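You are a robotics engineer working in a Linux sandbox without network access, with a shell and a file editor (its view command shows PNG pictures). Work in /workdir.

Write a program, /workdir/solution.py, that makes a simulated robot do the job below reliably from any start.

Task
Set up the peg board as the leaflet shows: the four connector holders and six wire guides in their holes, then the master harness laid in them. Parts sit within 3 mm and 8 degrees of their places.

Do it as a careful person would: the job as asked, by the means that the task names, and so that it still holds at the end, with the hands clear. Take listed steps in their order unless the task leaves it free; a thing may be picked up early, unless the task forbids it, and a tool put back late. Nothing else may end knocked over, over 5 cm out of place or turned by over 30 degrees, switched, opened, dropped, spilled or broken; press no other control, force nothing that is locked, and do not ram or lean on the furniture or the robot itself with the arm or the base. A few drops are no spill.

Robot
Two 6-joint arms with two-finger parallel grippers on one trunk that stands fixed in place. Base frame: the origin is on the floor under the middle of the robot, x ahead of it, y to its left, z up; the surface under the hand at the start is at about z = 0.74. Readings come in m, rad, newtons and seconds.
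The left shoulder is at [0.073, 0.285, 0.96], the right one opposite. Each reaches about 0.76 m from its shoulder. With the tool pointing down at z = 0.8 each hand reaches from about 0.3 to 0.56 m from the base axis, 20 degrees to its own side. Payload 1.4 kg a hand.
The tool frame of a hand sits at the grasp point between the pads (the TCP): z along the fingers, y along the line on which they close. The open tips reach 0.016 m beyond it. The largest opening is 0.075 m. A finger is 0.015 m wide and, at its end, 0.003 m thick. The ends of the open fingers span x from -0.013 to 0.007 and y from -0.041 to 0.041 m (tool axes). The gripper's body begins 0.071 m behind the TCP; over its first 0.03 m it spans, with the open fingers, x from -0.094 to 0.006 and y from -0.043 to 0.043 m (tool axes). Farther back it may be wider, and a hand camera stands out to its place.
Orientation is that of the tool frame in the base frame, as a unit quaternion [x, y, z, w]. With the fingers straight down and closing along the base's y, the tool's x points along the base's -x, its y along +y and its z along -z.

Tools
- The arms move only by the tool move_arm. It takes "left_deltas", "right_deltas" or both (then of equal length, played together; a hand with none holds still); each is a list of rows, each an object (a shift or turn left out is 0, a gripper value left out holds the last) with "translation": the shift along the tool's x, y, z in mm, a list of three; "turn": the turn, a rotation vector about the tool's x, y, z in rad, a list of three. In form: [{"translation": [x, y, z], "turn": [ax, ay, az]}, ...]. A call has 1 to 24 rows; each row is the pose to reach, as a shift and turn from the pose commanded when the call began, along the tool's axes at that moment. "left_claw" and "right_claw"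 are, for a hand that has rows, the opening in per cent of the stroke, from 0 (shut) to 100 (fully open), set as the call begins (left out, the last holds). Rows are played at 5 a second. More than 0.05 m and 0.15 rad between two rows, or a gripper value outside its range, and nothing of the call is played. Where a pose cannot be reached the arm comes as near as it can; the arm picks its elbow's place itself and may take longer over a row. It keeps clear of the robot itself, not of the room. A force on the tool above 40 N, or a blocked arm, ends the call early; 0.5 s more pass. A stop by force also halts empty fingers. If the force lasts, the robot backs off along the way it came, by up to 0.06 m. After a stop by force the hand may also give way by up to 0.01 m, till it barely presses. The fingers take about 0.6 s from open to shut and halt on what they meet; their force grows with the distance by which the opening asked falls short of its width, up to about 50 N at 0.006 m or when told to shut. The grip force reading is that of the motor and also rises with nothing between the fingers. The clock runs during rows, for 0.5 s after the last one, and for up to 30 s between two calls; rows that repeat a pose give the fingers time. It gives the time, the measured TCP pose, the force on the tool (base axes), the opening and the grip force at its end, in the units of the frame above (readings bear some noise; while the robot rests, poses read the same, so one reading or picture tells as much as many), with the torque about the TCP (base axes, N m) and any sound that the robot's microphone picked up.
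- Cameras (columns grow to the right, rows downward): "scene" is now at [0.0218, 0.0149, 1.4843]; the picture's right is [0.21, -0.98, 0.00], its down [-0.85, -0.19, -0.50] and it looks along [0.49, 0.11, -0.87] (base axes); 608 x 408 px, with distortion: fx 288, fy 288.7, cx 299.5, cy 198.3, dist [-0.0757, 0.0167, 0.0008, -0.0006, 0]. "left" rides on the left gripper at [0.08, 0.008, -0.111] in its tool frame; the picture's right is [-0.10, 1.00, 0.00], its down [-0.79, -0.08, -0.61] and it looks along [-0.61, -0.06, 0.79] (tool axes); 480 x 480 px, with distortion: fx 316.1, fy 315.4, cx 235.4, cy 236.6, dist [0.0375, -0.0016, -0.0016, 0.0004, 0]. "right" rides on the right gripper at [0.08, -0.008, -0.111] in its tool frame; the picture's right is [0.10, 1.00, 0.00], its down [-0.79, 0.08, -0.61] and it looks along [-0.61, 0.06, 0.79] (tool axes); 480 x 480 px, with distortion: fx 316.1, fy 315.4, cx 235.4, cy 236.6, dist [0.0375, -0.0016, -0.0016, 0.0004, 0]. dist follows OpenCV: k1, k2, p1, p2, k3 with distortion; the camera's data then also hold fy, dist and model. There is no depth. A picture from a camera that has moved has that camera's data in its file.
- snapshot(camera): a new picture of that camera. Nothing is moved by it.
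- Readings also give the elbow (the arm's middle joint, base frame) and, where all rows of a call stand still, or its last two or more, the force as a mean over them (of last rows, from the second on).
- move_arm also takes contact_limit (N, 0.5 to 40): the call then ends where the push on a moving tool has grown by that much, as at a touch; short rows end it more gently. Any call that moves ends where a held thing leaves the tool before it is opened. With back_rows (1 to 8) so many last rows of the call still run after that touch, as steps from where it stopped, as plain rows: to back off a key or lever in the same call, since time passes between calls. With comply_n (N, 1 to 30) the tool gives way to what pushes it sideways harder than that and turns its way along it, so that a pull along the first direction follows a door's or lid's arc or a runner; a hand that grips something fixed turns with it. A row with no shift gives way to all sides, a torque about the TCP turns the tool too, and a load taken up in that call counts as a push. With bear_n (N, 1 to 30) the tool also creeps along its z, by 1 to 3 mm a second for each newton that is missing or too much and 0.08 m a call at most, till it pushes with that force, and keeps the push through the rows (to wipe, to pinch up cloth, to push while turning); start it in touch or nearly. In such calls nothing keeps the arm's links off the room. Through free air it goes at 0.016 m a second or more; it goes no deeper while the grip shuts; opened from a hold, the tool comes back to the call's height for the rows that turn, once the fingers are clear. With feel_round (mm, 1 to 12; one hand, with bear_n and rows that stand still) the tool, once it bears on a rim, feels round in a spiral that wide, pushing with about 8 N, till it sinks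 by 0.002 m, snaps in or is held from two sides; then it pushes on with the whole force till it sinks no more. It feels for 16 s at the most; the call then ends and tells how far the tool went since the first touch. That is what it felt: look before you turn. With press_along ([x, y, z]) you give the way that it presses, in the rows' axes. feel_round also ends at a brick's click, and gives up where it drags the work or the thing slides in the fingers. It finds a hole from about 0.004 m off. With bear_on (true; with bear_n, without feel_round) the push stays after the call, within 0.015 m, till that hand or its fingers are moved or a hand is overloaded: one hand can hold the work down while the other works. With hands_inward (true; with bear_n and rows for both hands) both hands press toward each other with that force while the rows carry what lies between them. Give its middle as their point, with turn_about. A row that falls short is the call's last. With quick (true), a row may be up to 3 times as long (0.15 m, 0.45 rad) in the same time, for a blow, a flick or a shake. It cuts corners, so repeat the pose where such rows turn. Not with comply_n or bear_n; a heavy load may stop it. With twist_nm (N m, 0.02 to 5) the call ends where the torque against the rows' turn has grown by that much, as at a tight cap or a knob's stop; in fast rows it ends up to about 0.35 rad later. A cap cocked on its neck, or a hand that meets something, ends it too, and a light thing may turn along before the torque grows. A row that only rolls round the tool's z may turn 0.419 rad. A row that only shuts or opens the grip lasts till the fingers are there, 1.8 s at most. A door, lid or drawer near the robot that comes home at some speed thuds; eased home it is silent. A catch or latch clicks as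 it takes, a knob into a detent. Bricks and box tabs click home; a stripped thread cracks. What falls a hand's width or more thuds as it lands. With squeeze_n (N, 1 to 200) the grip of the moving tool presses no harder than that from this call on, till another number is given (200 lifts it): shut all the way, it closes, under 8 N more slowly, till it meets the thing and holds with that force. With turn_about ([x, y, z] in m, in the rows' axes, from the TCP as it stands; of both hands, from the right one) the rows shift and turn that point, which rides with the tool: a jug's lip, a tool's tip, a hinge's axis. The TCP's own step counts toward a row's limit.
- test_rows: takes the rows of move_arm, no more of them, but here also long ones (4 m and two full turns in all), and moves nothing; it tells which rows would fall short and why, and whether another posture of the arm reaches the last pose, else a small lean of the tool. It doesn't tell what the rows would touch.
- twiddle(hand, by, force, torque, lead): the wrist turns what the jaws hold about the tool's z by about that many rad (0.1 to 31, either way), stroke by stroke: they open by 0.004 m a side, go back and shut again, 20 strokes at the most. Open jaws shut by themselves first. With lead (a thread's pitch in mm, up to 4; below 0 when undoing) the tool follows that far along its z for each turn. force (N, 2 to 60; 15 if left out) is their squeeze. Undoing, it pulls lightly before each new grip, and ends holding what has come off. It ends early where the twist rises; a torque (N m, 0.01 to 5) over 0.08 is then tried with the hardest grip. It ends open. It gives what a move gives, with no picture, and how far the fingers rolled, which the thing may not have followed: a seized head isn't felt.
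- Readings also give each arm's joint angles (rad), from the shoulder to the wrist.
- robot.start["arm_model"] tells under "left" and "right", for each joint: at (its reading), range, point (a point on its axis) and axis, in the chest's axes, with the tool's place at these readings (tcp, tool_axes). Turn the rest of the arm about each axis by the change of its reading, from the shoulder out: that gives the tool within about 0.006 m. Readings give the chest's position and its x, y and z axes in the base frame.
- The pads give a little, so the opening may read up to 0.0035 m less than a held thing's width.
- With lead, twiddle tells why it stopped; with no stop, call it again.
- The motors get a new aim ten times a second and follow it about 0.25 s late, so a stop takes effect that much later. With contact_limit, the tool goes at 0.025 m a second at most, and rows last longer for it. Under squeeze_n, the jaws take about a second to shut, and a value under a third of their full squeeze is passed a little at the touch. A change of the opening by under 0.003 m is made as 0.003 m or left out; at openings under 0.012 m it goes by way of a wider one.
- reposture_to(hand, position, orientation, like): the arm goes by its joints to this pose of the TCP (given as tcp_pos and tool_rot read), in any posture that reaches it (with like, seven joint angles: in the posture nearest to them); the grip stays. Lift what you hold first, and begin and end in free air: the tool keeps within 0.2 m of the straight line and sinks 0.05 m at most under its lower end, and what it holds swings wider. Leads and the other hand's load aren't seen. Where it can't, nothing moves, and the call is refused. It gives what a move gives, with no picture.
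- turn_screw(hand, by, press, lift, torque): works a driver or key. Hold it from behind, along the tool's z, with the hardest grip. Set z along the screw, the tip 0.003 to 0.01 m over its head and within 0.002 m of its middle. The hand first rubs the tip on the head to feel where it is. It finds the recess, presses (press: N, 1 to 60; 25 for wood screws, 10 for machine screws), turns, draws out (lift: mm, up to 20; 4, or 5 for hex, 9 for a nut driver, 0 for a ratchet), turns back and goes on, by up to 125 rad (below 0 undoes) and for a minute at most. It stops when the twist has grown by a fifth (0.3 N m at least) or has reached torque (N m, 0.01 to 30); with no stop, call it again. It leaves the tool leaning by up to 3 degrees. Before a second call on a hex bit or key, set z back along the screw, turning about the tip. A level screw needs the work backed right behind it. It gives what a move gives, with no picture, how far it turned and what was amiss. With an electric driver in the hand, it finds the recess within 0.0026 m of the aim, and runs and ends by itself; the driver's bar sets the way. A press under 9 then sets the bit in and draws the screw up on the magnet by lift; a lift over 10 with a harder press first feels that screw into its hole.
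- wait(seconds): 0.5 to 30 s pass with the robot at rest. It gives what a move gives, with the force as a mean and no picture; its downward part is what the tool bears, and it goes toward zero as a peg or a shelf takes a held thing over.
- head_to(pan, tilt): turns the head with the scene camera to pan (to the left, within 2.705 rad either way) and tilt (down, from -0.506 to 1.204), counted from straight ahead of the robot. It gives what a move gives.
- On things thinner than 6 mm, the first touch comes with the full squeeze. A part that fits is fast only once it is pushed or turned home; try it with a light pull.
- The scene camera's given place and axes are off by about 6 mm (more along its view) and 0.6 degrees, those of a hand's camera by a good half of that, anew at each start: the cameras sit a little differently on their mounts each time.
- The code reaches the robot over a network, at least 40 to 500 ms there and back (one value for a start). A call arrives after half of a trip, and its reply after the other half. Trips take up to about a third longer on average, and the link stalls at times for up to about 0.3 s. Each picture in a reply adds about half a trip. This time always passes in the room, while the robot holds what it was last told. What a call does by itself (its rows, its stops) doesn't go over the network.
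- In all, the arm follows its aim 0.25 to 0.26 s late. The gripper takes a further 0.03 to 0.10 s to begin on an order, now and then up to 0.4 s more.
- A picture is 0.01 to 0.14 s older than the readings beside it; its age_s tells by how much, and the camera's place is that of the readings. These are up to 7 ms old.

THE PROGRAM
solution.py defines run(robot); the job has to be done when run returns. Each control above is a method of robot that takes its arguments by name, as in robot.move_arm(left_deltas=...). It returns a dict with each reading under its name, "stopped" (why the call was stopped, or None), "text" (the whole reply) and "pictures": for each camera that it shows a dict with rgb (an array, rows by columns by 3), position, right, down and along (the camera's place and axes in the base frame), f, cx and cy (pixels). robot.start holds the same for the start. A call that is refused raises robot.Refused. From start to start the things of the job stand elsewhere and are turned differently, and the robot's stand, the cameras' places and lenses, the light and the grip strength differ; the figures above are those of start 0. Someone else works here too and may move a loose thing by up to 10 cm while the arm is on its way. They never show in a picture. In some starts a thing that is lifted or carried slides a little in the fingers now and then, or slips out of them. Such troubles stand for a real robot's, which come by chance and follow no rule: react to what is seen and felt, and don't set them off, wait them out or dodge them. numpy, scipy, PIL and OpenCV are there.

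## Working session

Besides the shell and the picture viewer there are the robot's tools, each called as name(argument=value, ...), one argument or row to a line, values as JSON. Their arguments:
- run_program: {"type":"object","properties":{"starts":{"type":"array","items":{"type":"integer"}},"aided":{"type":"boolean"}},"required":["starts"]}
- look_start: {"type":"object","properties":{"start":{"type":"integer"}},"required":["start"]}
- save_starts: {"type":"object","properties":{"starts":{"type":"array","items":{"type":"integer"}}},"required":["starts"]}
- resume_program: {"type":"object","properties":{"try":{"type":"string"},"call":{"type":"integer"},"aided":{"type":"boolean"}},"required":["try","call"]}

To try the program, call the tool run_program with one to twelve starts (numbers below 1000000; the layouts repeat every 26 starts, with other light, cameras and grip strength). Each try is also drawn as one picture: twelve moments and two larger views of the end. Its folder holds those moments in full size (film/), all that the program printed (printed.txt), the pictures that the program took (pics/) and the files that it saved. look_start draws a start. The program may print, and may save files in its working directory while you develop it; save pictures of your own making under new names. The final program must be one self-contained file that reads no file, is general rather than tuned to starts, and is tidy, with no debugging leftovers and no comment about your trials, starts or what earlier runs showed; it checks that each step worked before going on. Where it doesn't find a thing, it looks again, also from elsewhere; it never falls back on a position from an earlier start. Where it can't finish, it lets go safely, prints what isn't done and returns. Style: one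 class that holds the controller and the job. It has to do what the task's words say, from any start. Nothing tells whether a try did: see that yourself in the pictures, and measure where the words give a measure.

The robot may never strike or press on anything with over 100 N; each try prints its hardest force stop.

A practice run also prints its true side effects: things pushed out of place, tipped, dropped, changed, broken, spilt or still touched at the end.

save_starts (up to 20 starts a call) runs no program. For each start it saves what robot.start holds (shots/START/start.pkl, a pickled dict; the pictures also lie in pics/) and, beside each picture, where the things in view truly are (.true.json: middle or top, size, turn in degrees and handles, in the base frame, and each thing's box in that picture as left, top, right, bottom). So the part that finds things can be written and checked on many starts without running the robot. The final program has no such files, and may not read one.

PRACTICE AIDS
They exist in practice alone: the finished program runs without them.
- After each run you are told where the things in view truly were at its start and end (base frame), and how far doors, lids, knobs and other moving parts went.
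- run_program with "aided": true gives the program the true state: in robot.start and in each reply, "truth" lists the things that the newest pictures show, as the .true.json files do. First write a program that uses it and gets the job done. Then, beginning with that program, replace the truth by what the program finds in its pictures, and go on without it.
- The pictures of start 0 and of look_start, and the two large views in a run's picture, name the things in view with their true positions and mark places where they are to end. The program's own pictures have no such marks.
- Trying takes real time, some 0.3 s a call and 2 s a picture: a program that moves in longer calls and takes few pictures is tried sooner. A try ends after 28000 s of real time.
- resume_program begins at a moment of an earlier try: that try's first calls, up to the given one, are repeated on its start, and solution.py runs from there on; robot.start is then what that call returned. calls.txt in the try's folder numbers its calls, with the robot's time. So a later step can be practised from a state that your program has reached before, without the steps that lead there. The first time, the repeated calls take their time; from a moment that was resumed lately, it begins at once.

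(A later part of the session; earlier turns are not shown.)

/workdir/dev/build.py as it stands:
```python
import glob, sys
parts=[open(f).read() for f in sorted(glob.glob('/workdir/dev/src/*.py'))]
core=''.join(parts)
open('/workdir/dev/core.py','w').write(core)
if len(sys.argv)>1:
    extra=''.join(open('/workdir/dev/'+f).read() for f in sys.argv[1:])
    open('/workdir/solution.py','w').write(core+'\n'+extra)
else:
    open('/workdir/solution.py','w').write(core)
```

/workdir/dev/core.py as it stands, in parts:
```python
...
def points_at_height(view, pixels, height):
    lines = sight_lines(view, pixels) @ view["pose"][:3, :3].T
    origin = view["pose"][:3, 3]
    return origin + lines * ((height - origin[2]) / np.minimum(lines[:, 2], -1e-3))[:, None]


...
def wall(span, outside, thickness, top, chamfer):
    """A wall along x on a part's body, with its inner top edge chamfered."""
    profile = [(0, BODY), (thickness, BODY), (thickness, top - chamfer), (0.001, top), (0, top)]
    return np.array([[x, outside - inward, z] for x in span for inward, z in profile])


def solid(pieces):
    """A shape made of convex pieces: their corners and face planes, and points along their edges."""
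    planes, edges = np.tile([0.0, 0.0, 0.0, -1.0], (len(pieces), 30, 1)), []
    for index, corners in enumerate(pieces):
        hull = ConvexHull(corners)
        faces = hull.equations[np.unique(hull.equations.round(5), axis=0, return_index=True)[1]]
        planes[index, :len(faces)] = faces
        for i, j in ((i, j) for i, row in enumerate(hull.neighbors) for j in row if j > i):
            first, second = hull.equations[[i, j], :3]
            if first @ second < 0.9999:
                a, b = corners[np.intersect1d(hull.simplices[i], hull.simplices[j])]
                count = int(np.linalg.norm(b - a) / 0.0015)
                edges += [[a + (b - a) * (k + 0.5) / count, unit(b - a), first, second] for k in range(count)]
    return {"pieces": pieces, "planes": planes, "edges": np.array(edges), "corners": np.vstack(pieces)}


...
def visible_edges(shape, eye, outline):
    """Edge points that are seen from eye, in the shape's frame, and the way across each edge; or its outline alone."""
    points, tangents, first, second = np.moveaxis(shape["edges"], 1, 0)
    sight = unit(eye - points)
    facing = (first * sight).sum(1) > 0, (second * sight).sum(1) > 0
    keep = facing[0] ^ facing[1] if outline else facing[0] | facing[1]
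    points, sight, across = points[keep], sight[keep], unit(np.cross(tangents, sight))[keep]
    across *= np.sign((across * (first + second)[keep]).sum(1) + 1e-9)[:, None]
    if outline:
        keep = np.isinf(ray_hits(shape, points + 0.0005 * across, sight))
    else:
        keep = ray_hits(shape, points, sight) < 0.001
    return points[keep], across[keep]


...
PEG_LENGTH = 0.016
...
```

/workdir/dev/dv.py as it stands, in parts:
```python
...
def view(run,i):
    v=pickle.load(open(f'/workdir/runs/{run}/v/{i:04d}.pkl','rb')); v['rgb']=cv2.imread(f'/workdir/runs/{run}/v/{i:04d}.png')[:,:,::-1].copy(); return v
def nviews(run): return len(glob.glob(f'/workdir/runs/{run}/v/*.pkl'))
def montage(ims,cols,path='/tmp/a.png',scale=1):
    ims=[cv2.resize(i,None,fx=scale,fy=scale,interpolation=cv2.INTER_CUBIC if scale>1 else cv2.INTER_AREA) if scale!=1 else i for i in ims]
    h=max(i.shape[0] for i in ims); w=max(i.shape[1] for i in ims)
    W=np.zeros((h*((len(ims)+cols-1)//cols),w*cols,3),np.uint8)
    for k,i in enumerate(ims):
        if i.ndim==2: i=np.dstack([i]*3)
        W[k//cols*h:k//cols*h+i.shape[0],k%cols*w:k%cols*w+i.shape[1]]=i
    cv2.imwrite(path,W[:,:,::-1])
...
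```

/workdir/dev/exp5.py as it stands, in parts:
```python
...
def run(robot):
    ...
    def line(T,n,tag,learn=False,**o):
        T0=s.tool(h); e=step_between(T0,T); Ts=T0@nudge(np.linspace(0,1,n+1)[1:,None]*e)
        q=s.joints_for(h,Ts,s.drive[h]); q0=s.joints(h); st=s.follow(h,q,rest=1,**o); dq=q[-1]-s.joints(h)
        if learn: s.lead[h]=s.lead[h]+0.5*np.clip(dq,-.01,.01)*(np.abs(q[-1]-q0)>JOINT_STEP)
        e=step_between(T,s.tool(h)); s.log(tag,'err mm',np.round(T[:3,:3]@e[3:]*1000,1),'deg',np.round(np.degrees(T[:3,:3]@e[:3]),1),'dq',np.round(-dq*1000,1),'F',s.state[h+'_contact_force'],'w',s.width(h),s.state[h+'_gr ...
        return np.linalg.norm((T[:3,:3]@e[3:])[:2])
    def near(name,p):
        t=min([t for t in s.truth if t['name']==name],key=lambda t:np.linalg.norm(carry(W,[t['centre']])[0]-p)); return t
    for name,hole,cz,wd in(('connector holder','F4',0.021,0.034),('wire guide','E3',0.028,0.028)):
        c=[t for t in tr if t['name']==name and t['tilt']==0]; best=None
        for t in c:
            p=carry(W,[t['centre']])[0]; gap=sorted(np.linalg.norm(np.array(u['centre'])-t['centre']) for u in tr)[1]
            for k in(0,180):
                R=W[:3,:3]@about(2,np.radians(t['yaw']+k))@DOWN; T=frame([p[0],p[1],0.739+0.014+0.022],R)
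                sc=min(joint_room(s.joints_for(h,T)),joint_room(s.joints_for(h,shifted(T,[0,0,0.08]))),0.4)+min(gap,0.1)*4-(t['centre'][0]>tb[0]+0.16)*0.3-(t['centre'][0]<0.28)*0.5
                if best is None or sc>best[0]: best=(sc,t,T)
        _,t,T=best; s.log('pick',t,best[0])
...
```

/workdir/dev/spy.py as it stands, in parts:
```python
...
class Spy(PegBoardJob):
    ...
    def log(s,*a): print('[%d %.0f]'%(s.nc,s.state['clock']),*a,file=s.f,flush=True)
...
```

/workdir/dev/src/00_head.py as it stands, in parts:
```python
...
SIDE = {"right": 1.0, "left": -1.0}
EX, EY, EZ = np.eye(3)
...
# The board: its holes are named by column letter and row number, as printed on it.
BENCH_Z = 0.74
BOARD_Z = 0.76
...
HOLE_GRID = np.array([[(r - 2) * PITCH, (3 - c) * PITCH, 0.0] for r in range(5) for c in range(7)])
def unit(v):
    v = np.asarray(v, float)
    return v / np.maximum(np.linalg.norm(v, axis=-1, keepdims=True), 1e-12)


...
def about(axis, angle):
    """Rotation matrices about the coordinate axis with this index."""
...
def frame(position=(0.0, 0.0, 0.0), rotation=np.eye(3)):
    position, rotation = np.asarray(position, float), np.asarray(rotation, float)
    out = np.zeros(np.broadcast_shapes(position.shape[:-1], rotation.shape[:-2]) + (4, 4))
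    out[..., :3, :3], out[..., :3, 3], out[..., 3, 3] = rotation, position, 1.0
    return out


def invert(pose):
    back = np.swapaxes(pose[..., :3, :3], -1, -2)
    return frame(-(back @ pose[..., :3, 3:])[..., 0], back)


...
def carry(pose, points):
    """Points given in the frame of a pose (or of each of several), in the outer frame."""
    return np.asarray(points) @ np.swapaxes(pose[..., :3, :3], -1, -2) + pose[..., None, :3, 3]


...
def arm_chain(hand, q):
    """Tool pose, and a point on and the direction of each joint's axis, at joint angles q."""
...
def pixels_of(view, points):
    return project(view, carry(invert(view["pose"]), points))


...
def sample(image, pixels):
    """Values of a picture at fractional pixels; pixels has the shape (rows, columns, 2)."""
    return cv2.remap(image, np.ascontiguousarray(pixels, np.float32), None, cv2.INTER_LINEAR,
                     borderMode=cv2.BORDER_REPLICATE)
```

```bash
cd /workdir/runs; for r in 013_start5 013_start10 013_start9; do grep -v "view [0-9]" $r/log.txt | sed "s/'size.*'yaw'/yaw/; s/deg \[[^]]*\]//; s/dq \[[^]]*\]//; s/{'name': //; s/ w 0.0[0-9]* .*//; s/'centre': //; s/, 'foot.*]}//; s/'wire guide',//; s/'connector holder',//; s/^\[[0-9 ]*\]//; s/err mm//; s/F \[[^,]*,[^,]*,\([^]]*\)\]/F\1/; s/, yaw://; s/, 'tilt'://" | grep -v -E " (al|over|up|push|step|pre|at|lift) " | tail -n +6 | awk '/TRIAL/{printf "\n"} {printf "%s |", $0}' | tr -s ' ' | sed 's/miss //g' | cut -c1-420 | tail -n +2; echo; done; grep step 013_start5/log.txt | head -30
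```

```text
 TRIAL F4 | [ 1.47 -0.3 ] h 5.6 | [0.44 0.01] h 4.2 | land [-0.2 -0.3 -4.2] [ 0.5 20.4 -0.1 -6.8 1.8 0. ] | depth [ -0.2 0.4 -14.1] | [0.478, -0.275, 0.768] 0.0 1 |
 TRIAL E4 | [ 0.67 -0.15] h 4.6 | [ 0.56 -0.17] h 4.4 | [ 0.87 -0.4 ] h 2.8 | [0.62 0.01] h 2.7 | [ 0.68 -0.09] h 2.5 | [ 0.64 -0.09] h 2.4 | land [-0.7 0.4 -5.7] [ 0.2 18.8 0.4 -9. -0.1 2. ] | depth [ 0.2 0.8 -14. ] | [0.478, -0.225, 0.768] 0.0 1 |
 TRIAL E3 | [ 0.63 -0.48] h 4.5 | [ 0.64 -0.04] h 2.9 | [ 0.7 -0.03] h 2.8 | [ 0.69 -0.04] h 2.0 | [-2.27 -0.62] h 1.4 | [1.66 0.42] h 1.1 | land [-0.6 -0.2 -3.4] [-0. 10.2 1.4 -5.1 0. 0. ] | depth [ -0.3 0.3 -14.1] | [0.428, -0.225, 0.768] 0.0 1 |
 TRIAL G3 | [1.81 1.38] h 3.1 | [ 1.32 -0.78] h 2.3 | [ 0.86 -0.48] h 2.1 | [ 0.81 -0.48] h 2.0 | [-1.8 0.62] h 1.5 | [-1.31 0.3 ] h 1.4 | land [-1.4 0.3 -2.1] [ 0.1 8.2 0.2 -1.5 -0.1 -2. ] | depth [ -0.3 -0.2 -14.1] | [0.428, -0.325, 0.768] 0.0 1 |
 TRIAL C5 | [-10.33 -4.12] h 46.2 | [-2.21 -1.29] h 43.5 | [1.8 0.56] h 41.1 | [-2.16 -0.86] h 39.7 | [1.18 0.33] h 40.6 | [1.31 0.38] h 38.4 | land [8.7 3.2 2.1] [ -0.1 97.3 -62.7 24.1 0. -0.1] | [-4.22 -1.77] h 42.9 | [-1.37 -0.72] h 42.3 | [ 0.29 -0.11] h 43.2 | land [2.1 1.4 1.8] [ 0.5 108.4 -46.2 22. -2.2 -0. ] | [-5.84 -2. ] h 42.6 | [6.97 2.83] h 40.9 | [5.88 2.44] h 37.3 | [0.86 0.65] h 41.5 | [5.89 2.44] h 3
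 TRIAL G1 | [-0.87 0.46] h 3.4 | [ 0.05 -0.18] h 2.6 | land [-2.7 0.6 -6.8] [ 0.2 36.2 0.5 -9.4 -2. -0.3] | depth [ -0.9 0.1 -13.4] | [0.328, -0.325, 0.769] 0.0 2 |
 TRIAL F4 | [ 0.16 -0.44] h 4.6 | land [-2.1 0.8 -7.9] [ 1.8 28.4 4.3 -9.9 1.7 0.1] | depth [ -0.6 0.9 -13.1] | [0.478, -0.275, 0.768] 0.0 1 | relax [-0. -0. -0.1] F 6.0 | [0.478, -0.275, 0.768] 0.0 0 | away [-2. 0.8 -4.2] F -2.9 | [0.478, -0.275, 0.768] 0.0 0 | pick [0.389, -0.588, 0.768] 78.0 0 0.6342306555513176 | grip 0.0273 56.7 | [0.388, -0.588, 0.768] 78.0 1 | [0.387, -0.588, 0.853] 78.0 1 | hover [ 1.4 -1.3 0
 TRIAL E3 | [2.54 0.25] h 4.8 | [-0.02 -0.03] h 3.7 | land [-0.2 -0.4 -3.9] [ 0.4 19.6 2. -7.3 1.8 0.1] | depth [ 0.2 0.4 -14. ] | [0.43, -0.225, 0.775] -180.0 0 |
 TRIAL D3 | [2.67 1.17] h 5.0 | [-1.47 -0.35] h 4.5 | [-0.53 -0.04] h 4.7 | [-0.61 -0.12] h 4.7 | [-0.58 -0.32] h 4.6 | [-0.55 -0.3 ] h 4.6 | land [-0.7 0.2 -2.3] [ 0.5 18.6 0.1 1.8 -0.2 0.1] | depth [ -0.2 0.2 -14. ] | [0.43, -0.175, 0.775] -180.0 0 |
 TRIAL F1 | [ 4.07 -0.46] h 4.5 | [0.76 1.13] h 3.5 | [0.77 0.87] h 2.4 | [0.22 0.88] h 2.3 | [-1.45 -0.73] h 2.0 | [-0.95 -0.19] h 2.2 | land [-1.6 -0.5 -4.9] [ 0.1 26.9 0.7 -7.4 2. 0. ] | depth [ 0.2 -0.3 -14.2] | [0.33, -0.275, 0.775] 180.0 1 |
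 TRIAL E2 | [2.34 0.93] h 4.3 | [0.2 0.29] h 3.9 | land [-0.6 0. -4.2] [ 1.2 23. 3.7 -10.8 -0.6 0.1] | depth [ 0.1 0.2 -14.1] | [0.38, -0.225, 0.775] 180.0 0 |
 TRIAL C4 | [1.9 1.08] h 5.0 | [-1.76 -0.59] h 4.6 | [0.23 0. ] h 4.8 | land [-0.6 0.1 -1.8] [ 0.5 14.4 1.5 -3.5 -0.2 0. ] | depth [ 0.5 0.3 -14. ] | [0.48, -0.125, 0.775] -180.0 1 |
 TRIAL E3 | [0.58 0.88] h 4.8 | [ 0.22 -0.23] h 4.3 | land [-0.6 0.1 -5.1] [ 0.7 23.5 3.4 -10.7 0.6 -0.2] | depth [ 0.6 0.2 -14.2] | [0.43, -0.225, 0.775] -180.0 0 | relax [-0. -0. -0.] F 5.8 | [0.43, -0.225, 0.775] -180.0 0 | away [-1.4 0.6 -2.5] F -1.9 | [0.43, -0.225, 0.775] -180.0 0 |

 TRIAL F4 | [1.14 1.62] h 5.4 | [-0.72 0.4 ] h 2.9 | [0.42 0.27] h 1.6 | land [-1.7 -0.2 -6.3] [-0.2 16.5 2.3 -9. -2.9 -0. ] | depth [ 0.4 0.6 -14.1] | [0.482, -0.125, 0.768] 180.0 0 |
 TRIAL E4 | [1.51 0.68] h 3.8 | [-2. -1.02] h 4.2 | [1.34 0.25] h 4.1 | [-2.07 -1.39] h 1.9 | [ 0.3 -0.25] h -0.8 | land [-0.3 -0.1 -3.8] [ 0.7 16.7 -19.8 11.2 2.7 -0. ] | depth [ 0.1 0.3 -13.8] | [0.482, -0.075, 0.768] 180.0 0 |
 TRIAL E3 | [1.12 0.27] h 5.7 | [0.87 0.14] h 5.5 | [-0.04 -0.37] h 4.0 | land [-0.3 0.1 -3.2] [ 0.3 12.1 9.1 -11. 0.9 0. ] | depth [ 0. -0.1 -14.1] | [0.432, -0.075, 0.768] 180.0 0 |
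 TRIAL G3 | [0.09 0.48] h 5.5 | land [-0.2 -0.3 -4.9] [ 0.7 26.6 0.8 -8.6 -1.4 -4.2] | depth [ 0.2 0.3 -14. ] | [0.432, -0.175, 0.768] 180.0 0 |
 TRIAL C5 | [42.4 26.72] h 37.7 | [5.33 4.22] h 41.9 | [4.59 3.63] h 41.9 | [2.06 0.44] h 37.8 | [-0.79 -0.8 ] h 38.1 | [-0.15 -0.04] h 34.3 | land [-0.3 0.1 -2.2] [ 0. 64.7 3.6 -3.2 -2.2 1.7] | depth [-30.6 -20.2 3. ] | depth 15 [-27.6 -18.7 2.7] [2.0, 0.4, 1.3] | depth 30 [-21.3 -14.6 2. ] [5.7, 3.3, 5.6] | depth 45 [-16.1 -10. 0.4] [-4.0, -3.9, 5.3] | [0.514, 0.012, 0.783] 179.0 15 |
 TRIAL G1 | [3.73 2.31] h 3.4 | [1.73 0.79] h 1.7 | [0.05 0.32] h 1.5 | land [1. 0.2 1.1] [ 0.5 1.3 0.1 -0.1 -0.3 2.1] | [3.44 1.79] h 3.2 | [1.38 0.84] h 2.4 | [-0.01 -0.03] h 2.1 | land [1.3 0.4 1. ] [ 0.1 4.1 -0.6 -0.5 1. -0.2] | [3.36 1.47] h 4.9 | [1.9 0.82] h 3.7 | [-1.59 -0.35] h 3.0 | [-0.4 -0.06] h 3.0 | land [1. 0.3 1.2] [ 0. 6.3 0.8 1.1 -0. -0.1] | depth [ -0.8 -0.2 -12.2] | depth 15 [ -1.2 0.3 -12.9] [-1.
 TRIAL F4 | [1.82 1.02] h 5.4 | [-0.06 0.45] h 4.6 | land [ 2.6 -0.3 3.4] [ 0.7 0.7 2.8 -4.6 3.7 0.1] | [ 1.04 -0.67] h 7.1 | [-1.48 -1.12] h 6.4 | [-1.64 0.23] h 6.3 | [ 1.21 -0.07] h 6.3 | [-1.94 -0.63] h 5.5 | [-0.43 -0.06] h 5.5 | land [0.7 0.2 3.4] [ 0.1 13.4 -14.6 16.4 -0. 0.1] | [3.33 1.59] h 4.4 | [2.19 1.54] h 4.4 | [0.9 0.55] h 4.2 | [0.62 0.44] h 4.2 | [0.31 0.18] h 4.2 | land [1.2 0.6 3. ] [-0.8 3.1 0.4 -
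 TRIAL E3 | [-0.04 1.52] h 5.4 | [-0.27 0.35] h 5.0 | land [-0.6 -0. -5.5] [-0.7 23. 3.5 -9.5 -3.7 -0. ] | depth [ 0.2 0. -13.8] | [0.43, -0.075, 0.775] 0.0 0 |
 TRIAL D3 | [1.3 1.34] h 3.3 | [-0.06 0.02] h 2.3 | land [-1.1 -0.6 -6.7] [ -0.1 15.8 7.5 -11.3 -2. -0.1] | depth [ 0.1 -0.2 -13.7] | [0.43, -0.025, 0.775] 0.0 0 |
 TRIAL F1 | [1.77 2.54] h 4.0 | [0.41 0.18] h 3.3 | land [-0.5 -0.3 -5.3] [ -0.3 26. 2.1 -12.3 0.1 -0.1] | depth [ 0. 0. -14.1] | [0.33, -0.125, 0.775] 0.0 0 |
 TRIAL E2 | [0.86 0.13] h 4.9 | [0.81 0.11] h 4.4 | [-0.42 -0.65] h 4.1 | [ 0.11 -0.05] h 4.1 | land [-0.9 -0.4 -2.1] [-1.5 16.8 0. 0.1 -1.4 -0.2] | depth [ -0.1 -0.3 -13.9] | [0.38, -0.075, 0.775] 0.0 0 |
 TRIAL C4 | [9.3 6.51] h 45.4 | [2.74 1.92] h 42.2 | [-0.22 -0.16] h 31.2 | land [ 2.9 2.3 -0.2] [ -0.2 72.2 -22.7 2.1 -1.9 -0.1] | [11.36 9.03] h 38.6 | [1.23 0.74] h 38.8 | [ 0.57 -0.19] h 34.4 | [-1.7 -1.46] h 40.7 | [3.35 2.54] h 39.6 | [2.47 2. ] h 29.7 | land [ 0.5 0.5 -8.5] [ -0.8 69.7 65.2 -34.4 -5.4 2. ] | depth [ 0.4 -0.3 -6.7] | depth 15 [ 1.2 0.7 -6.6] [6.9, 4.6, 2.1] | depth 30 [ 1.3 1.2 -7.2] [-6.5, -5.
 TRIAL E3 | [0.2 0.06] h 4.9 | land [-1.1 -0.7 -9. ] [ 0.6 27.7 8.6 -17.8 2.6 1.9] | depth [ 0.5 0.1 -11.7] | depth 15 [ -0.1 0.4 -12.8] [-0.4, -1.6, 9.8] | [0.43, -0.075, 0.775] 0.0 1 | relax [0. 0.1 0. ] F 9.9 | [0.43, -0.075, 0.775] 0.0 0 | away [-1.8 0. -3.7] F -2.2 | [0.43, -0.075, 0.775] 0.0 0 |

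 TRIAL F4 | [0.54 0.87] h 4.5 | [-0.44 0.59] h 4.2 | [-0.98 0.45] h 4.4 | [-0.12 -0.32] h 4.7 | land [-2. -0.3 -3.6] [ 0.4 20.6 -0.3 3.8 0.2 -0. ] | depth [ -0.9 -0.1 -13.7] | [0.482, -0.175, 0.769] 180.0 2 |
 TRIAL E4 | [2. 0.35] h 4.8 | [1.64 0.24] h 4.1 | [-1.77 -0.62] h 3.5 | [1.26 0.48] h 4.0 | [-0.25 -0.42] h 2.9 | land [ 3.3 1.3 -0.2] [ 0.2 5.6 0.8 -11.9 1.9 0. ] | [1.81 0.59] h 2.8 | [-2.96 -0.97] h 4.4 | [-1.84 -0.63] h 4.3 | [0.09 0.08] h 4.4 | land [-2.6 -1.1 -1.6] [-1.2 7.7 12.7 -2.9 -1.6 -0.2] | depth [ -0.8 -0.6 -13.6] | [0.481, -0.125, 0.769] 180.0 2 |
 TRIAL E3 | [ 0.26 -0.12] h 4.6 | land [ 0.1 0.4 -0.4] [ 0.9 12.1 0.4 -1.7 -0.4 0.1] | [3.39 1.04] h 4.8 | [-1.46 -0.96] h 4.0 | [-0.21 -0.36] h 3.7 | land [-2.5 -0.8 -2.2] [ 0. 13.8 3.5 4.6 -0. -0. ] | depth [ -1. -0.4 -13.7] | [0.432, -0.125, 0.769] 180.0 2 |
 TRIAL G3 | [1.03 0.65] h 4.7 | [ 0.73 -0.38] h 2.9 | [ 0.1 -0.18] h 2.7 | land [-0.9 -0.1 -2. ] [ 1.4 13.2 -0.2 0.3 2.8 0. ] | depth [ -1.1 0.1 -13.7] | [0.431, -0.225, 0.769] 180.0 2 |
 TRIAL C5 | [29.71 14.04] h 46.2 | [9.47 4.49] h 48.1 | [9.36 4.48] h 48.0 | [8.28 4.24] h 41.5 | [1.14 1.3 ] h 46.1 | [3.31 2.18] h 38.6 | land [-0.1 0.3 -4.9] [ -0.2 68.9 47.2 -33.8 -4. -0.1] | depth [-11.7 -6.3 1.2] | depth 15 [-6.4 -3. 11.3] [0.7, 0.2, 0.9] | depth 30 [-3.1 -1.2 0.7] [-1.4, -1.0, 2.2] | depth 45 [ 5.7 3.8 -0.2] [-1.7, -1.3, 5.7] | [0.534, -0.024, 0.783] 179.0 17 |
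 TRIAL G1 | [-0.92 -0.14] h 4.0 | [1.06 0.89] h 3.4 | [-1.8 0.32] h 2.7 | [-0.48 0.77] h 2.9 | [0.08 0.83] h 2.8 | [ 0.82 -0.75] h 2.8 | land [-1.8 -0.6 -4.1] [-0.3 20.9 1.1 -5. 3.5 -1.9] | depth [ -1.2 -0.4 -14.2] | [0.331, -0.225, 0.769] 180.0 2 |
 TRIAL F4 | [ 1.14 -0.3 ] h 6.4 | [0.84 0.33] h 5.7 | [0.85 0.4 ] h 5.5 | [-0.86 0.07] h 4.3 | [0.5 0.48] h 4.3 | [0.2 0.46] h 3.9 | land [ 1.1 -0.2 -0.6] [ 0.4 9.7 0.3 -6.6 -0.2 -1.9] | [1.07 0.37] h 5.7 | [-0.31 -0.04] h 6.0 | land [ 2.9 0.8 -0.4] [ 0.6 14.1 -0.4 -8.6 -0.2 0.1] | [3.9 1.1] h 2.9 | [0.85 0.28] h 2.3 | [0.81 0.27] h 2.2 | [0.79 0.25] h 2.2 | [0.76 0.24] h 2.1 | [-4.1 -1.05] h 1.4 | land [-0.1 0.1 -0.
 TRIAL E3 | [-0.36 0.29] h 5.6 | land [ 0.4 -0.4 -3.6] [ 0.5 22.5 -0.2 -4.9 1.8 0. ] | depth [ 0.1 -0.1 -14. ] | [0.43, -0.125, 0.775] 0.0 0 |
 TRIAL D3 | [0.93 0.58] h 4.8 | [-0.3 -0.15] h 4.5 | land [-0.1 -0.3 -2.1] [ 0.1 13.1 4.3 -4.3 2. 0.9] | depth [ 0.3 -0.1 -13.8] | [0.43, -0.075, 0.775] 0.0 0 |
 TRIAL F1 | [1.93 1.18] h 4.0 | [0.67 0.66] h 1.8 | [-1.3 -0.17] h 1.3 | [0.74 0.7 ] h 1.6 | [-0.27 0.29] h 1.4 | land [-0.1 -0.5 -5.1] [ -0.6 20.9 1.3 -10.7 0.3 -1.1] | depth [ 0.5 -0.2 -14. ] | [0.33, -0.175, 0.775] 0.0 0 |
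 TRIAL E2 | [1.2 0.98] h 5.4 | [1.24 0.99] h 5.1 | [0.95 0.6 ] h 3.0 | [-0.96 -0.33] h 2.7 | [0.03 0.01] h 2.3 | land [-0.7 -0.3 -1.3] [-0.1 10.4 -0.1 1.6 0. 0. ] | depth [ 0.2 -0.3 -13.7] | [0.38, -0.125, 0.775] 0.0 0 |
 TRIAL C4 | [-4.88 -2.74] h 47.6 | [-1.69 -0.99] h 47.1 | [-1.61 -1. ] h 47.0 | [ 0.56 -0.42] h 48.0 | [ 0.88 -0.19] h 48.0 | [-0.46 -0.48] h 48.2 | land [ 2.3 1.8 -0.4] [ 0.3 102.3 -9.9 -2.9 -0. 0.1] | [-8.07 -5.21] h 52.0 | [11.82 8.16] h 40.2 | [-0.9 -0.4] h 48.4 | [9.27 5.3 ] h 37.7 | [2.15 1.1 ] h 37.9 | [ 0.05 -0.14] h 37.9 | land [ 2.6 2. -0.6] [ -0.7 76.4 4.6 -14.2 -2.8 -0. ] | [-7.05 -5.08] h 45.6 | [4.95 2.
 TRIAL E3 | [-1.33 -0.27] h 2.4 | [0.67 0.64] h 2.3 | [-0.32 0.19] h 2.1 | land [-0.9 -0.4 -7.2] [ 0.6 21. 2.9 -10. -0.3 0.1] | depth [ 0.7 0. -14.8] | [0.43, -0.125, 0.775] 0.0 0 | relax [-0. -0. 0.] F -0.3 | [0.43, -0.125, 0.775] 0.0 0 | away [-1.5 -0.7 -4.8] F -2.0 | [0.43, -0.125, 0.775] 0.0 0 |

[53 102]    step [-4.9  2. ] res [-0.3  3.7 -0.8  2.2  0.1  1. ]
[64 118]    step [-2.1  0. ] res [ 0.  -0.2  0.8  1.1 -0.  -0. ]
[65 120]    step [-1.8  0. ] res [ 0.6  4.2 -0.2  3.4 -0.2  0.1]
[66 121]    step [-2.6  2.7] res [ 0.1 -0.1  0.4  1.1  0.3 -2. ]
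[67 122]    step [-2.1  0. ] res [ 0.2  0.1  0.8  1.4 -0.1  0. ]
[68 123]    step [-2.2  0. ] res [-0.   0.2  0.   2.1 -0.   0. ]
[69 125]    step [-2.1  0. ] res [ 0.6  0.2  0.1  2.1  0.6 -0.1]
[80 141]    step [-1.7  2.9] res [-0.9  4.3  0.3  1.8  0.5 -0.1]
[81 142]    step [-2.1  0. ] res [ 0.   0.2  0.2  2.1 -0.   0. ]
[82 144]    step [-2.3  0. ] res [ 0.4  2.4 -0.2  2.5 -0.2  0. ]
[83 145]    step [-2.2  0. ] res [-0.4 -0.   0.9 -8.8  0.2 -0. ]
[84 146]    step [7.9 0. ] res [0.5 0.9 2.7 5.2 1.8 0. ]
[85 147]    step [-5.7 -0. ] res [ 0.1  0.5 -0.1 -1.7 -0.   0. ]
[96 163]    step [-5.7 -7.2] res [ 3.5  2.   0.2  4.3 -0.6 -4.1]
[97 165]    step [-4.5  3.5] res [ 0.8  0.5 -0.2  3.2  1.2  2.1]
[98 166]    step [-2.9  2.1] res [-0.   0.2  0.   2.8 -2.2 -0. ]
[99 167]    step [-2.8  2.1] res [-0.7 -0.9  1.9 -8.   3.1 -0.1]
[100 168]    step [ 6.1 -2.6] res [ 0.6  1.1 -0.7 -2.3  0.2 -0.2]
[101 170]    step [ 4.4 -0. ] res [ 0.6 -0.2  4.3 -1.1 -2.3  0.1]
[112 186]    step [39.1  0. ] res [ 0.1  2.7  5.  -9.7 -0.   2. ]
[113 188]    step [8.8 2.3] res [-0.   0.2  9.1  0.9  0.7 -0. ]
[114 189]    step [-6.5  0. ] res [-0.1  7.2 -9.  -4.7  0.   0. ]
[115 190]    step [8.1 0. ] res [ 0.1 -1.5 -0.8  7.  -0.   0.1]
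[116 191]    step [-4.2  0. ] res [-0.1  0.6  7.6 -2.3  0.  -0. ]
[117 193]    step [-4.7  0. ] res [ -0.4   4.6   6.6 -16.6   0.1  -0. ]
[121 199]    step [16.  0.] res [-0.1  2.5 -1.8 -2.   0.  -0. ]
[122 200]    step [5.3 0. ] res [-0.5 -0.4 -3.1  2.7 -1.8 -0. ]
[126 206]    step [21.5 -0. ] res [-0.5  6.7 -4.9 31.1  0.2  0. ]
[127 208]    step [-25.8  -0. ] res [ 0.4  7.2  0.4 19.3 -0.1 -0. ]
[128 209]    step [-21.9  -0. ] res [ -0.3   9.  -36.   26.7   0.1  -0.1]
```

```bash
cd /workdir/dev; cp -r src src_old1; sed -i 's/^BENCH_Z = 0.74$/BENCH_Z = 0.739/' src/00_head.py
cat > src/10_shapes.py <<'EOF'


def box(x, y, z):
    return np.array(list(itertools.product(x, y, z)), float)


def bevelled(x, y, z, bevel=0.0011):
    outer = np.array([x, y, z], float)
    inner = outer + [bevel, -bevel]
    return np.vstack([box(*np.where(np.arange(3)[:, None] == i, outer, inner)) for i in range(3)])


def wall(span, outside, thickness, top, chamfer):
    """A wall along x on a part's body, with its inner top edge chamfered."""
    profile = [(0, BODY), (thickness, BODY), (thickness, top - chamfer), (0.001, top), (0, top)]
    return np.array([[x, outside - inward, z] for x in span for inward, z in profile])


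def cable(start, end):
    """A straight, level run of the harness."""
    across = np.cross(EZ, unit(np.subtract(end, start).tolist() + [0.0]))
    ring = [CABLE_RADIUS * (np.cos(a) * across + np.sin(a) * EZ) for a in np.arange(12) * np.pi / 6]
    return np.array([np.r_[point, CABLE_HEIGHT] + offset for point in (start, end) for offset in ring])


def face_planes(corners):
    equations = ConvexHull(corners).equations
    return equations[np.unique(equations.round(5), axis=0, return_index=True)[1]]


def block(corners, pose=np.eye(4)):
    """The box round these corners, as its pose and half its size."""
    low, high = corners.min(0), corners.max(0)
    return pose @ frame((low + high) / 2), (high - low) / 2


def block_planes(pose, half):
    return np.c_[np.vstack([np.eye(3), -np.eye(3)]), -np.tile(half, 2)] @ invert(pose)


def solid(pieces, spacing=0.0015):
    """A shape made of convex pieces: their corners and face planes, and points along their edges."""
    edges = []
    for corners in pieces:
        hull = ConvexHull(corners)
        for i, j in ((i, j) for i, row in enumerate(hull.neighbors) for j in row if j > i):
            first, second = hull.equations[[i, j], :3]
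            if first @ second < 0.9999:
                a, b = corners[np.intersect1d(hull.simplices[i], hull.simplices[j])]
                count = int(np.linalg.norm(b - a) / spacing)
                edges += [[a + (b - a) * (k + 0.5) / count, unit(b - a), first, second] for k in range(count)]
    corners = np.vstack(pieces)
    return {"pieces": pieces, "planes": [face_planes(piece) for piece in pieces], "edges": np.array(edges),
            "corners": corners, "middle": (corners.min(0) + corners.max(0)) / 2}


def crosses(pieces, starts, ends):
    """Which of these line segments pass through any of these convex pieces, given by their planes."""
    hit = np.zeros(len(starts), bool)
    for planes in pieces:
        height, slope = planes[:, :3] @ starts.T + planes[:, 3:] + 5e-5, planes[:, :3] @ (ends - starts).T
        reach = -height / np.where(np.abs(slope) < 1e-9, 1e-9, slope)
        enter, leave = np.where(slope <= -1e-9, reach, 0.0).max(0), np.where(slope > -1e-9, reach, 1.0).min(0)
        hit |= np.minimum(leave, 1.0) > np.maximum(enter, 0.0)
    return hit


def visible_edges(shape, eye, outline):
    """Edge points that are seen from eye, in the shape's frame, and the way across each edge; or its outline alone."""
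    points, tangents, first, second = np.moveaxis(shape["edges"], 1, 0)
    sight = unit(eye - points)
    facing = (first * sight).sum(1) > 0, (second * sight).sum(1) > 0
    keep = facing[0] ^ facing[1] if outline else facing[0] | facing[1]
    points, sight, across = points[keep], sight[keep], unit(np.cross(tangents, sight))[keep]
    across *= np.sign((across * (first + second)[keep]).sum(1) + 1e-9)[:, None]
    keep = ~crosses(shape["planes"], points + (0.0005 * across - 0.1 * sight if outline else 0.001 * sight), eye)
    return points[keep], across[keep]


def clearance(centres, radii, blocks, limit=0.02):
    """The least gap between each set of spheres and any of the blocks, up to a limit."""
    flat, radii = centres.reshape(-1, 3), np.broadcast_to(radii, centres.shape[:-1]).ravel()
    gaps = np.full(len(flat), limit)
    low, high = np.ascontiguousarray(flat.T - radii - limit), np.ascontiguousarray(flat.T + radii + limit)
    lowest, highest = low.min(1, initial=9.0), high.max(1, initial=-9.0)
    for pose, half in blocks:
        middle, reach = pose[:3, 3], np.abs(pose[:3, :3]) @ half
        if (lowest < middle + reach).all() and (highest > middle - reach).all():
            near = np.flatnonzero(((low < (middle + reach)[:, None]) & (high > (middle - reach)[:, None])).all(0))
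            beyond = np.abs((flat[near] - middle) @ pose[:3, :3]) - half
            distance = np.linalg.norm(np.maximum(beyond, 0), axis=1) + np.minimum(beyond.max(1), 0)
            gaps[near] = np.minimum(gaps[near], distance - radii[near])
    return gaps.reshape(centres.shape[:-1]).min(-1)


# The parts: the origin is where the peg meets the body, the peg points along -z, the wire runs along x.
BODY = PEG_LENGTH = 0.014
PEG_TIP = np.array([[0.0, 0.0, -PEG_LENGTH]])
PEG = np.vstack([box((-0.005, 0.005), (-0.005, 0.005), (0.001, -0.0115)), box((-0.003, 0.003), (-0.003, 0.003), (-PEG_LENGTH,))])
PRONG = wall((-0.005, 0.005), 0.014, 0.005, 0.042, 0.006)
SIDE_WALL = wall((-0.016, 0.016), 0.017, 0.004, 0.028, 0.0055)
BACK_WALL = wall((-0.017, 0.017), 0.02, 0.004, 0.028, 0.0055) @ about(2, np.pi / 2).T
GUIDE = solid([PEG, bevelled((-0.008, 0.008), (-0.014, 0.014), (0, BODY)), PRONG, PRONG * [1, -1, 1]])
HOLDER = solid([PEG, bevelled((-0.02, 0.016), (-0.017, 0.017), (0, BODY)), SIDE_WALL, SIDE_WALL * [1, -1, 1], BACK_WALL])

# The harness: the origin is under the middle of its trunk, x runs from the blue to the red connector.
CABLE_RADIUS, CABLE_HEIGHT = 0.0055, 0.007
CABLES = solid([cable((-0.13, 0.0), (0.13, 0.0)), cable((-0.05, 0.0), (-0.05, 0.08)),
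                cable((0.05, 0.0), (0.05, -0.085)), cable((0.065, -0.1), (0.13, -0.1))], 0.003)
CONNECTORS = {colour: solid([bevelled((x - dx, x + dx), (y - dy, y + dy), (0, 0.014))])
              for colour, x, y, dx, dy in (("blue", -0.15, 0.0, 0.013, 0.01), ("red", 0.15, 0.0, 0.013, 0.01),
                                           ("yellow", -0.05, 0.1, 0.01, 0.013), ("green", 0.15, -0.1, 0.013, 0.01))}
HARNESS = solid(CABLES["pieces"] + [shape["corners"] for shape in CONNECTORS.values()], 0.01)
SHAPES = {"guide": GUIDE, "holder": HOLDER, "harness": HARNESS}

# What the leaflet shows: each part's colour, its hole, and the way its wire leaves, in quarter turns.
LAYOUT = [("blue", "A3", 3), ("red", "G3", 1), ("yellow", "C5", 2), ("green", "G1", 1), ("orange", "B3", 1),
          ("orange", "D3", 1), ("orange", "F3", 1), ("orange", "F1", 1), ("orange", "C4", 0), ("orange", "E2", 0)]
COLOURS = ("blue", "red", "yellow", "green", "orange")
HARNESS_SEAT = frame([0.0, 0.0, BODY], about(2, -np.pi / 2))

# The bench, in the frame of the board that is bolted to it: top, board, bolts, lip, walls, bin and spools.
BENCH = BENCH_Z - BOARD_Z
FURNITURE = [box((-0.19, 0.5), (-0.64, 0.64), (-0.06, BENCH)), box((-0.13, 0.13), (-0.18, 0.18), (-0.06, 0.0)),
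             *(box((x - 0.006, x + 0.006), (y - 0.006, y + 0.006), (0.0, 0.005)) for x in (-0.122, 0.122) for y in (-0.172, 0.172)),
             box((-0.19, -0.18), (-0.64, 0.64), (-0.06, BENCH + 0.005)), box((0.485, 0.55), (-0.7, 0.7), (-0.06, 0.14)),
             box((-0.195, 0.5), (-0.68, -0.623), (-0.06, 0.14)), box((-0.195, 0.5), (0.623, 0.68), (-0.06, 0.14)),
             box((0.3, 0.48), (-0.61, -0.45), (-0.06, 0.065)), box((0.37, 0.49), (0.37, 0.62), (-0.06, 0.06))]
PLATFORM = box((-0.2, 0.162), (-0.44, 0.44), (0.78, 0.875))
STAND = box((-0.148, 0.148), (-0.075, 0.075), (BENCH, -0.001))
STAND_HOLES = box((-0.12, -0.06, 0.0, 0.06, 0.12), (-0.04, 0.04), (-0.001,))
LEAFLET = box((-0.006, 0.08), (-0.218, 0.218), (-0.01, 0.31))
LEAFLET_LEAN = frame([0.0, 0.0, BENCH], about(1, np.radians(22)))

# A finger, from its tip to its root: height along the tool's z, x of its back, thickness.
FINGER = np.array([[0.0155, -0.008, 0.003], [0.003, -0.017, 0.0063], [-0.009, -0.026, 0.0093], [-0.026, -0.04, 0.0145],
                   [-0.038, -0.055, 0.02], [-0.046, -0.072, 0.023], [-0.051, -0.094, 0.023], [-0.066, -0.094, 0.025]])
FINGER_FRONT = 0.007
FINGER_PLANES = [face_planes(np.array([[x, y, z] for z, back, thick in rows for x in (back, FINGER_FRONT) for y in (0, thick)]))
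                 for rows in (FINGER[:4], FINGER[3:])]
PALM = box((-0.1, 0.012), (-0.07, 0.07), (-0.1, -0.06))


def finger_spheres():
    """Small spheres on the surface of a finger whose pad lies in y = 0; their radii are a safety margin."""
    rows = []
    for z in (0.0155, 0.011, 0.006, 0.001, -0.005, -0.012, -0.02, -0.029, -0.038, -0.046, -0.051, -0.064):
        back, thick = (np.interp(-z, -FINGER[:, 0], FINGER[:, i]) for i in (1, 2))
        line = np.linspace(back, FINGER_FRONT, int((FINGER_FRONT - back) / (0.005 + 0.12 * (0.016 - z))) + 2)
        rows += [[x, y, z, 0.0005 + 0.03 * (0.016 - z)] for y, xs in ((thick, line), (0.0, line if z > -0.015 else line[[0, -1]])) for x in xs]
    return np.array(rows)


FINGER_SPHERES = finger_spheres()
HAND_SPHERES = np.array([[x, y, -0.08, 0.014] for x in (-0.087, -0.058, -0.03, -0.001) for y in (-0.035, 0.0, 0.035)]
                        + [[-0.044, 0.0, z, 0.037] for z in (-0.11, -0.14, -0.17)]
                        + [[x, 0.0, -0.125, 0.018] for x in (0.0, 0.03, 0.06)] + [[0.087, y, -0.119, 0.021] for y in (-0.008, 0.008)])


def gripper_spheres(opening):
    """Centres, in the tool's frame, and radii of spheres that stand for the gripper at each of these openings."""
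    opening = np.asarray(opening, float)
    finger = FINGER_SPHERES[:, :3] + opening[..., None, None] * EY / 2
    palm = np.broadcast_to(HAND_SPHERES[:, :3], opening.shape + (len(HAND_SPHERES), 3))
    return np.concatenate([finger, finger * [1, -1, 1], palm], -2), np.r_[np.tile(FINGER_SPHERES[:, 3], 2), HAND_SPHERES[:, 3]]


def arm_spheres(hand, q):
    """Centres and radii of spheres that stand for the forearm and the wrist."""
    _, points, axes = arm_chain(hand, q)
    elbow, knuckle, centre = points[..., 2, :], points[..., 3, :], points[..., 4, :]
    motor = centre - 0.055 * SIDE[hand] * axes[..., 4, :]
    return np.stack([centre, motor] + [knuckle + share * (elbow - knuckle) for share in (0.0, 0.25, 0.5, 0.75)], -2), 0.052


def blocks_of(kind, pose):
    return [block(piece, pose) for piece in SHAPES[kind]["pieces"]]
EOF
cat > t12.py <<'EOF'
from dv import *
runs=['008_start11','008_start13','008_start8','010_start10','010_start5','012_start9']
for run in runs:
    out=[]
    for i in range(2,min(nviews(run),30)):
        v=view(run,i)
        if v['fixed']:
            w=np.median(sample(v['rgb'].astype(np.float32),pixels_of(v,carry(v['board'],HOLE_GRID[v['found']]+[.018,.018,0]))[None])[0],0); out.append('%s %s'%(v['camera'][0],w.astype(int)))
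    print(run,*out[:16:2])
v=view('008_start11',2)
def cm(v):
    w=np.median(sample(v['rgb'].astype(np.float32),pixels_of(v,carry(v['board'],HOLE_GRID[v['found']]+[.018,.018,0]))[None])[0],0)
    rgb=v['rgb'].astype(np.float32)*(w.mean()/w).astype(np.float32)
    s=cv2.GaussianBlur(rgb,(0,0),0.6)+8; u,w,l=np.log(s[...,0]/s[...,1]),np.log(s[...,2]/s[...,1]),s.max(2)
    M={'orange':[u-0.2,1.05-u,u-w-0.85,(l-90)/200],'yellow':[u+0.15,0.25-u,-0.55-w],'red':[u-0.8,w+0.4],'blue':[w-0.25,-0.2-u],'green':[-0.55-u,-0.48-w],'wood':[u-0.1,0.6-u,-0.1-w,0.95-(u-w)]}
    C={'orange':(255,128,0),'yellow':(255,255,0),'red':(255,0,0),'blue':(0,0,255),'green':(0,255,0),'wood':(150,100,150)}
    im=v['rgb']//3
    for k in list(M)[::-1]: im[np.min(M[k],0)>0]=C[k]
    return im[60:330,40:560]
montage([cm(view(r,2)) for r in runs],2,scale=1.8)
EOF
python3 build.py spy.py exp5.py; python3 t12.py
```

```text
008_start11 s [165 159 143] l [175 168 150] l [157 148 132] l [169 159 143] l [165 155 139] l [157 149 134] l [178 171 153] r [195 187 171]
008_start13 s [178 172 165] l [216 209 207] l [226 219 217] l [219 213 210] l [219 213 210] l [217 211 210] r [194 188 184] r [214 208 204]
008_start8 s [185 177 170] l [229 214 199] l [229 213 199] l [226 210 195] r [211 205 190] r [223 216 201] r [217 209 193] r [217 210 196]
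010_start10 s [213 205 202] r [210 203 195] r [202 194 185] r [187 179 171] r [202 195 186] r [205 197 189] r [189 181 174] r [210 202 193]
010_start5 s [192 187 171] r [253 233 210] r [237 219 198] r [238 218 195] r [245 225 203] r [233 214 193] r [232 211 190] r [234 214 192]
012_start9 s [221 217 211] r [187 187 186] r [184 184 183] r [178 178 178] r [161 162 161] r [176 175 174] r [195 195 195] r [180 180 179]
```

View /tmp/a.png

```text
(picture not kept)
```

```bash
cd /workdir/dev; cat > t13.py <<'EOF'
from dv import *
runs=['008_start11','008_start13','008_start8','010_start10','010_start5','012_start9']
ims=[]
for mode in('scene','hand'):
  for run in runs:
    H=np.zeros((2,130,300)); C=np.zeros((2,130,300,3)); white={}
    for i in ([2] if mode=='scene' else range(3,min(nviews(run),70))):
        v=view(run,i)
        if v['fixed'] and v['found'].sum()>12: white[v['camera']]=np.median(sample(v['rgb'].astype(np.float32),pixels_of(v,carry(v['board'],HOLE_GRID[v['found']]+[.018,.018,0]))[None])[0],0)
        if v['camera'] not in white or (mode=='hand' and i%2): continue
        w=white[v['camera']]; rgb=cv2.GaussianBlur(v['rgb'].astype(np.float32)*(w.mean()/w).astype(np.float32),(0,0),0.6)
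        hsv=cv2.cvtColor(rgb,cv2.COLOR_RGB2HSV); yy,xx=np.indices(rgb.shape[:2])
        P=carry(invert(v['board']),points_at_height(v,np.c_[xx.ravel(),yy.ravel()][::1],0.755)); m=((P[:,0]>-0.19)&(P[:,0]<0.29)&(abs(P[:,1])<0.58))
        g=np.linalg.norm(cv2.morphologyEx(rgb,cv2.MORPH_GRADIENT,np.ones((3,3))),axis=2).ravel(); m&=g<(70 if mode=='scene' else 30)
        h=((hsv[...,0].ravel()[m]+30)%360).astype(int).clip(0,299); ch=(rgb.max(2)-rgb.min(2)).ravel()[m]
        for k,y in enumerate(((ch/(rgb.max(2).ravel()[m]+15)*130).astype(int).clip(0,129),(ch/2).astype(int).clip(0,129))):
            np.add.at(H[k],(y,h),1); np.add.at(C[k],(y,h),rgb.reshape(-1,3)[m])
    im=np.where((H>(0 if mode=='scene' else 3))[...,None],C/np.maximum(H,1)[...,None],255).clip(0,255).astype(np.uint8)[:,::-1]
    im=np.vstack(list(im)).copy()
    for x in range(0,300,30): im[::3,x]=128
    for y in(0,26,52,78,104,130,160,185,210,235): im[y,::3]=128
    ims.append(im)
montage(ims,4,scale=1.6)
EOF
python3 t13.py
```

```text
(no output)
```

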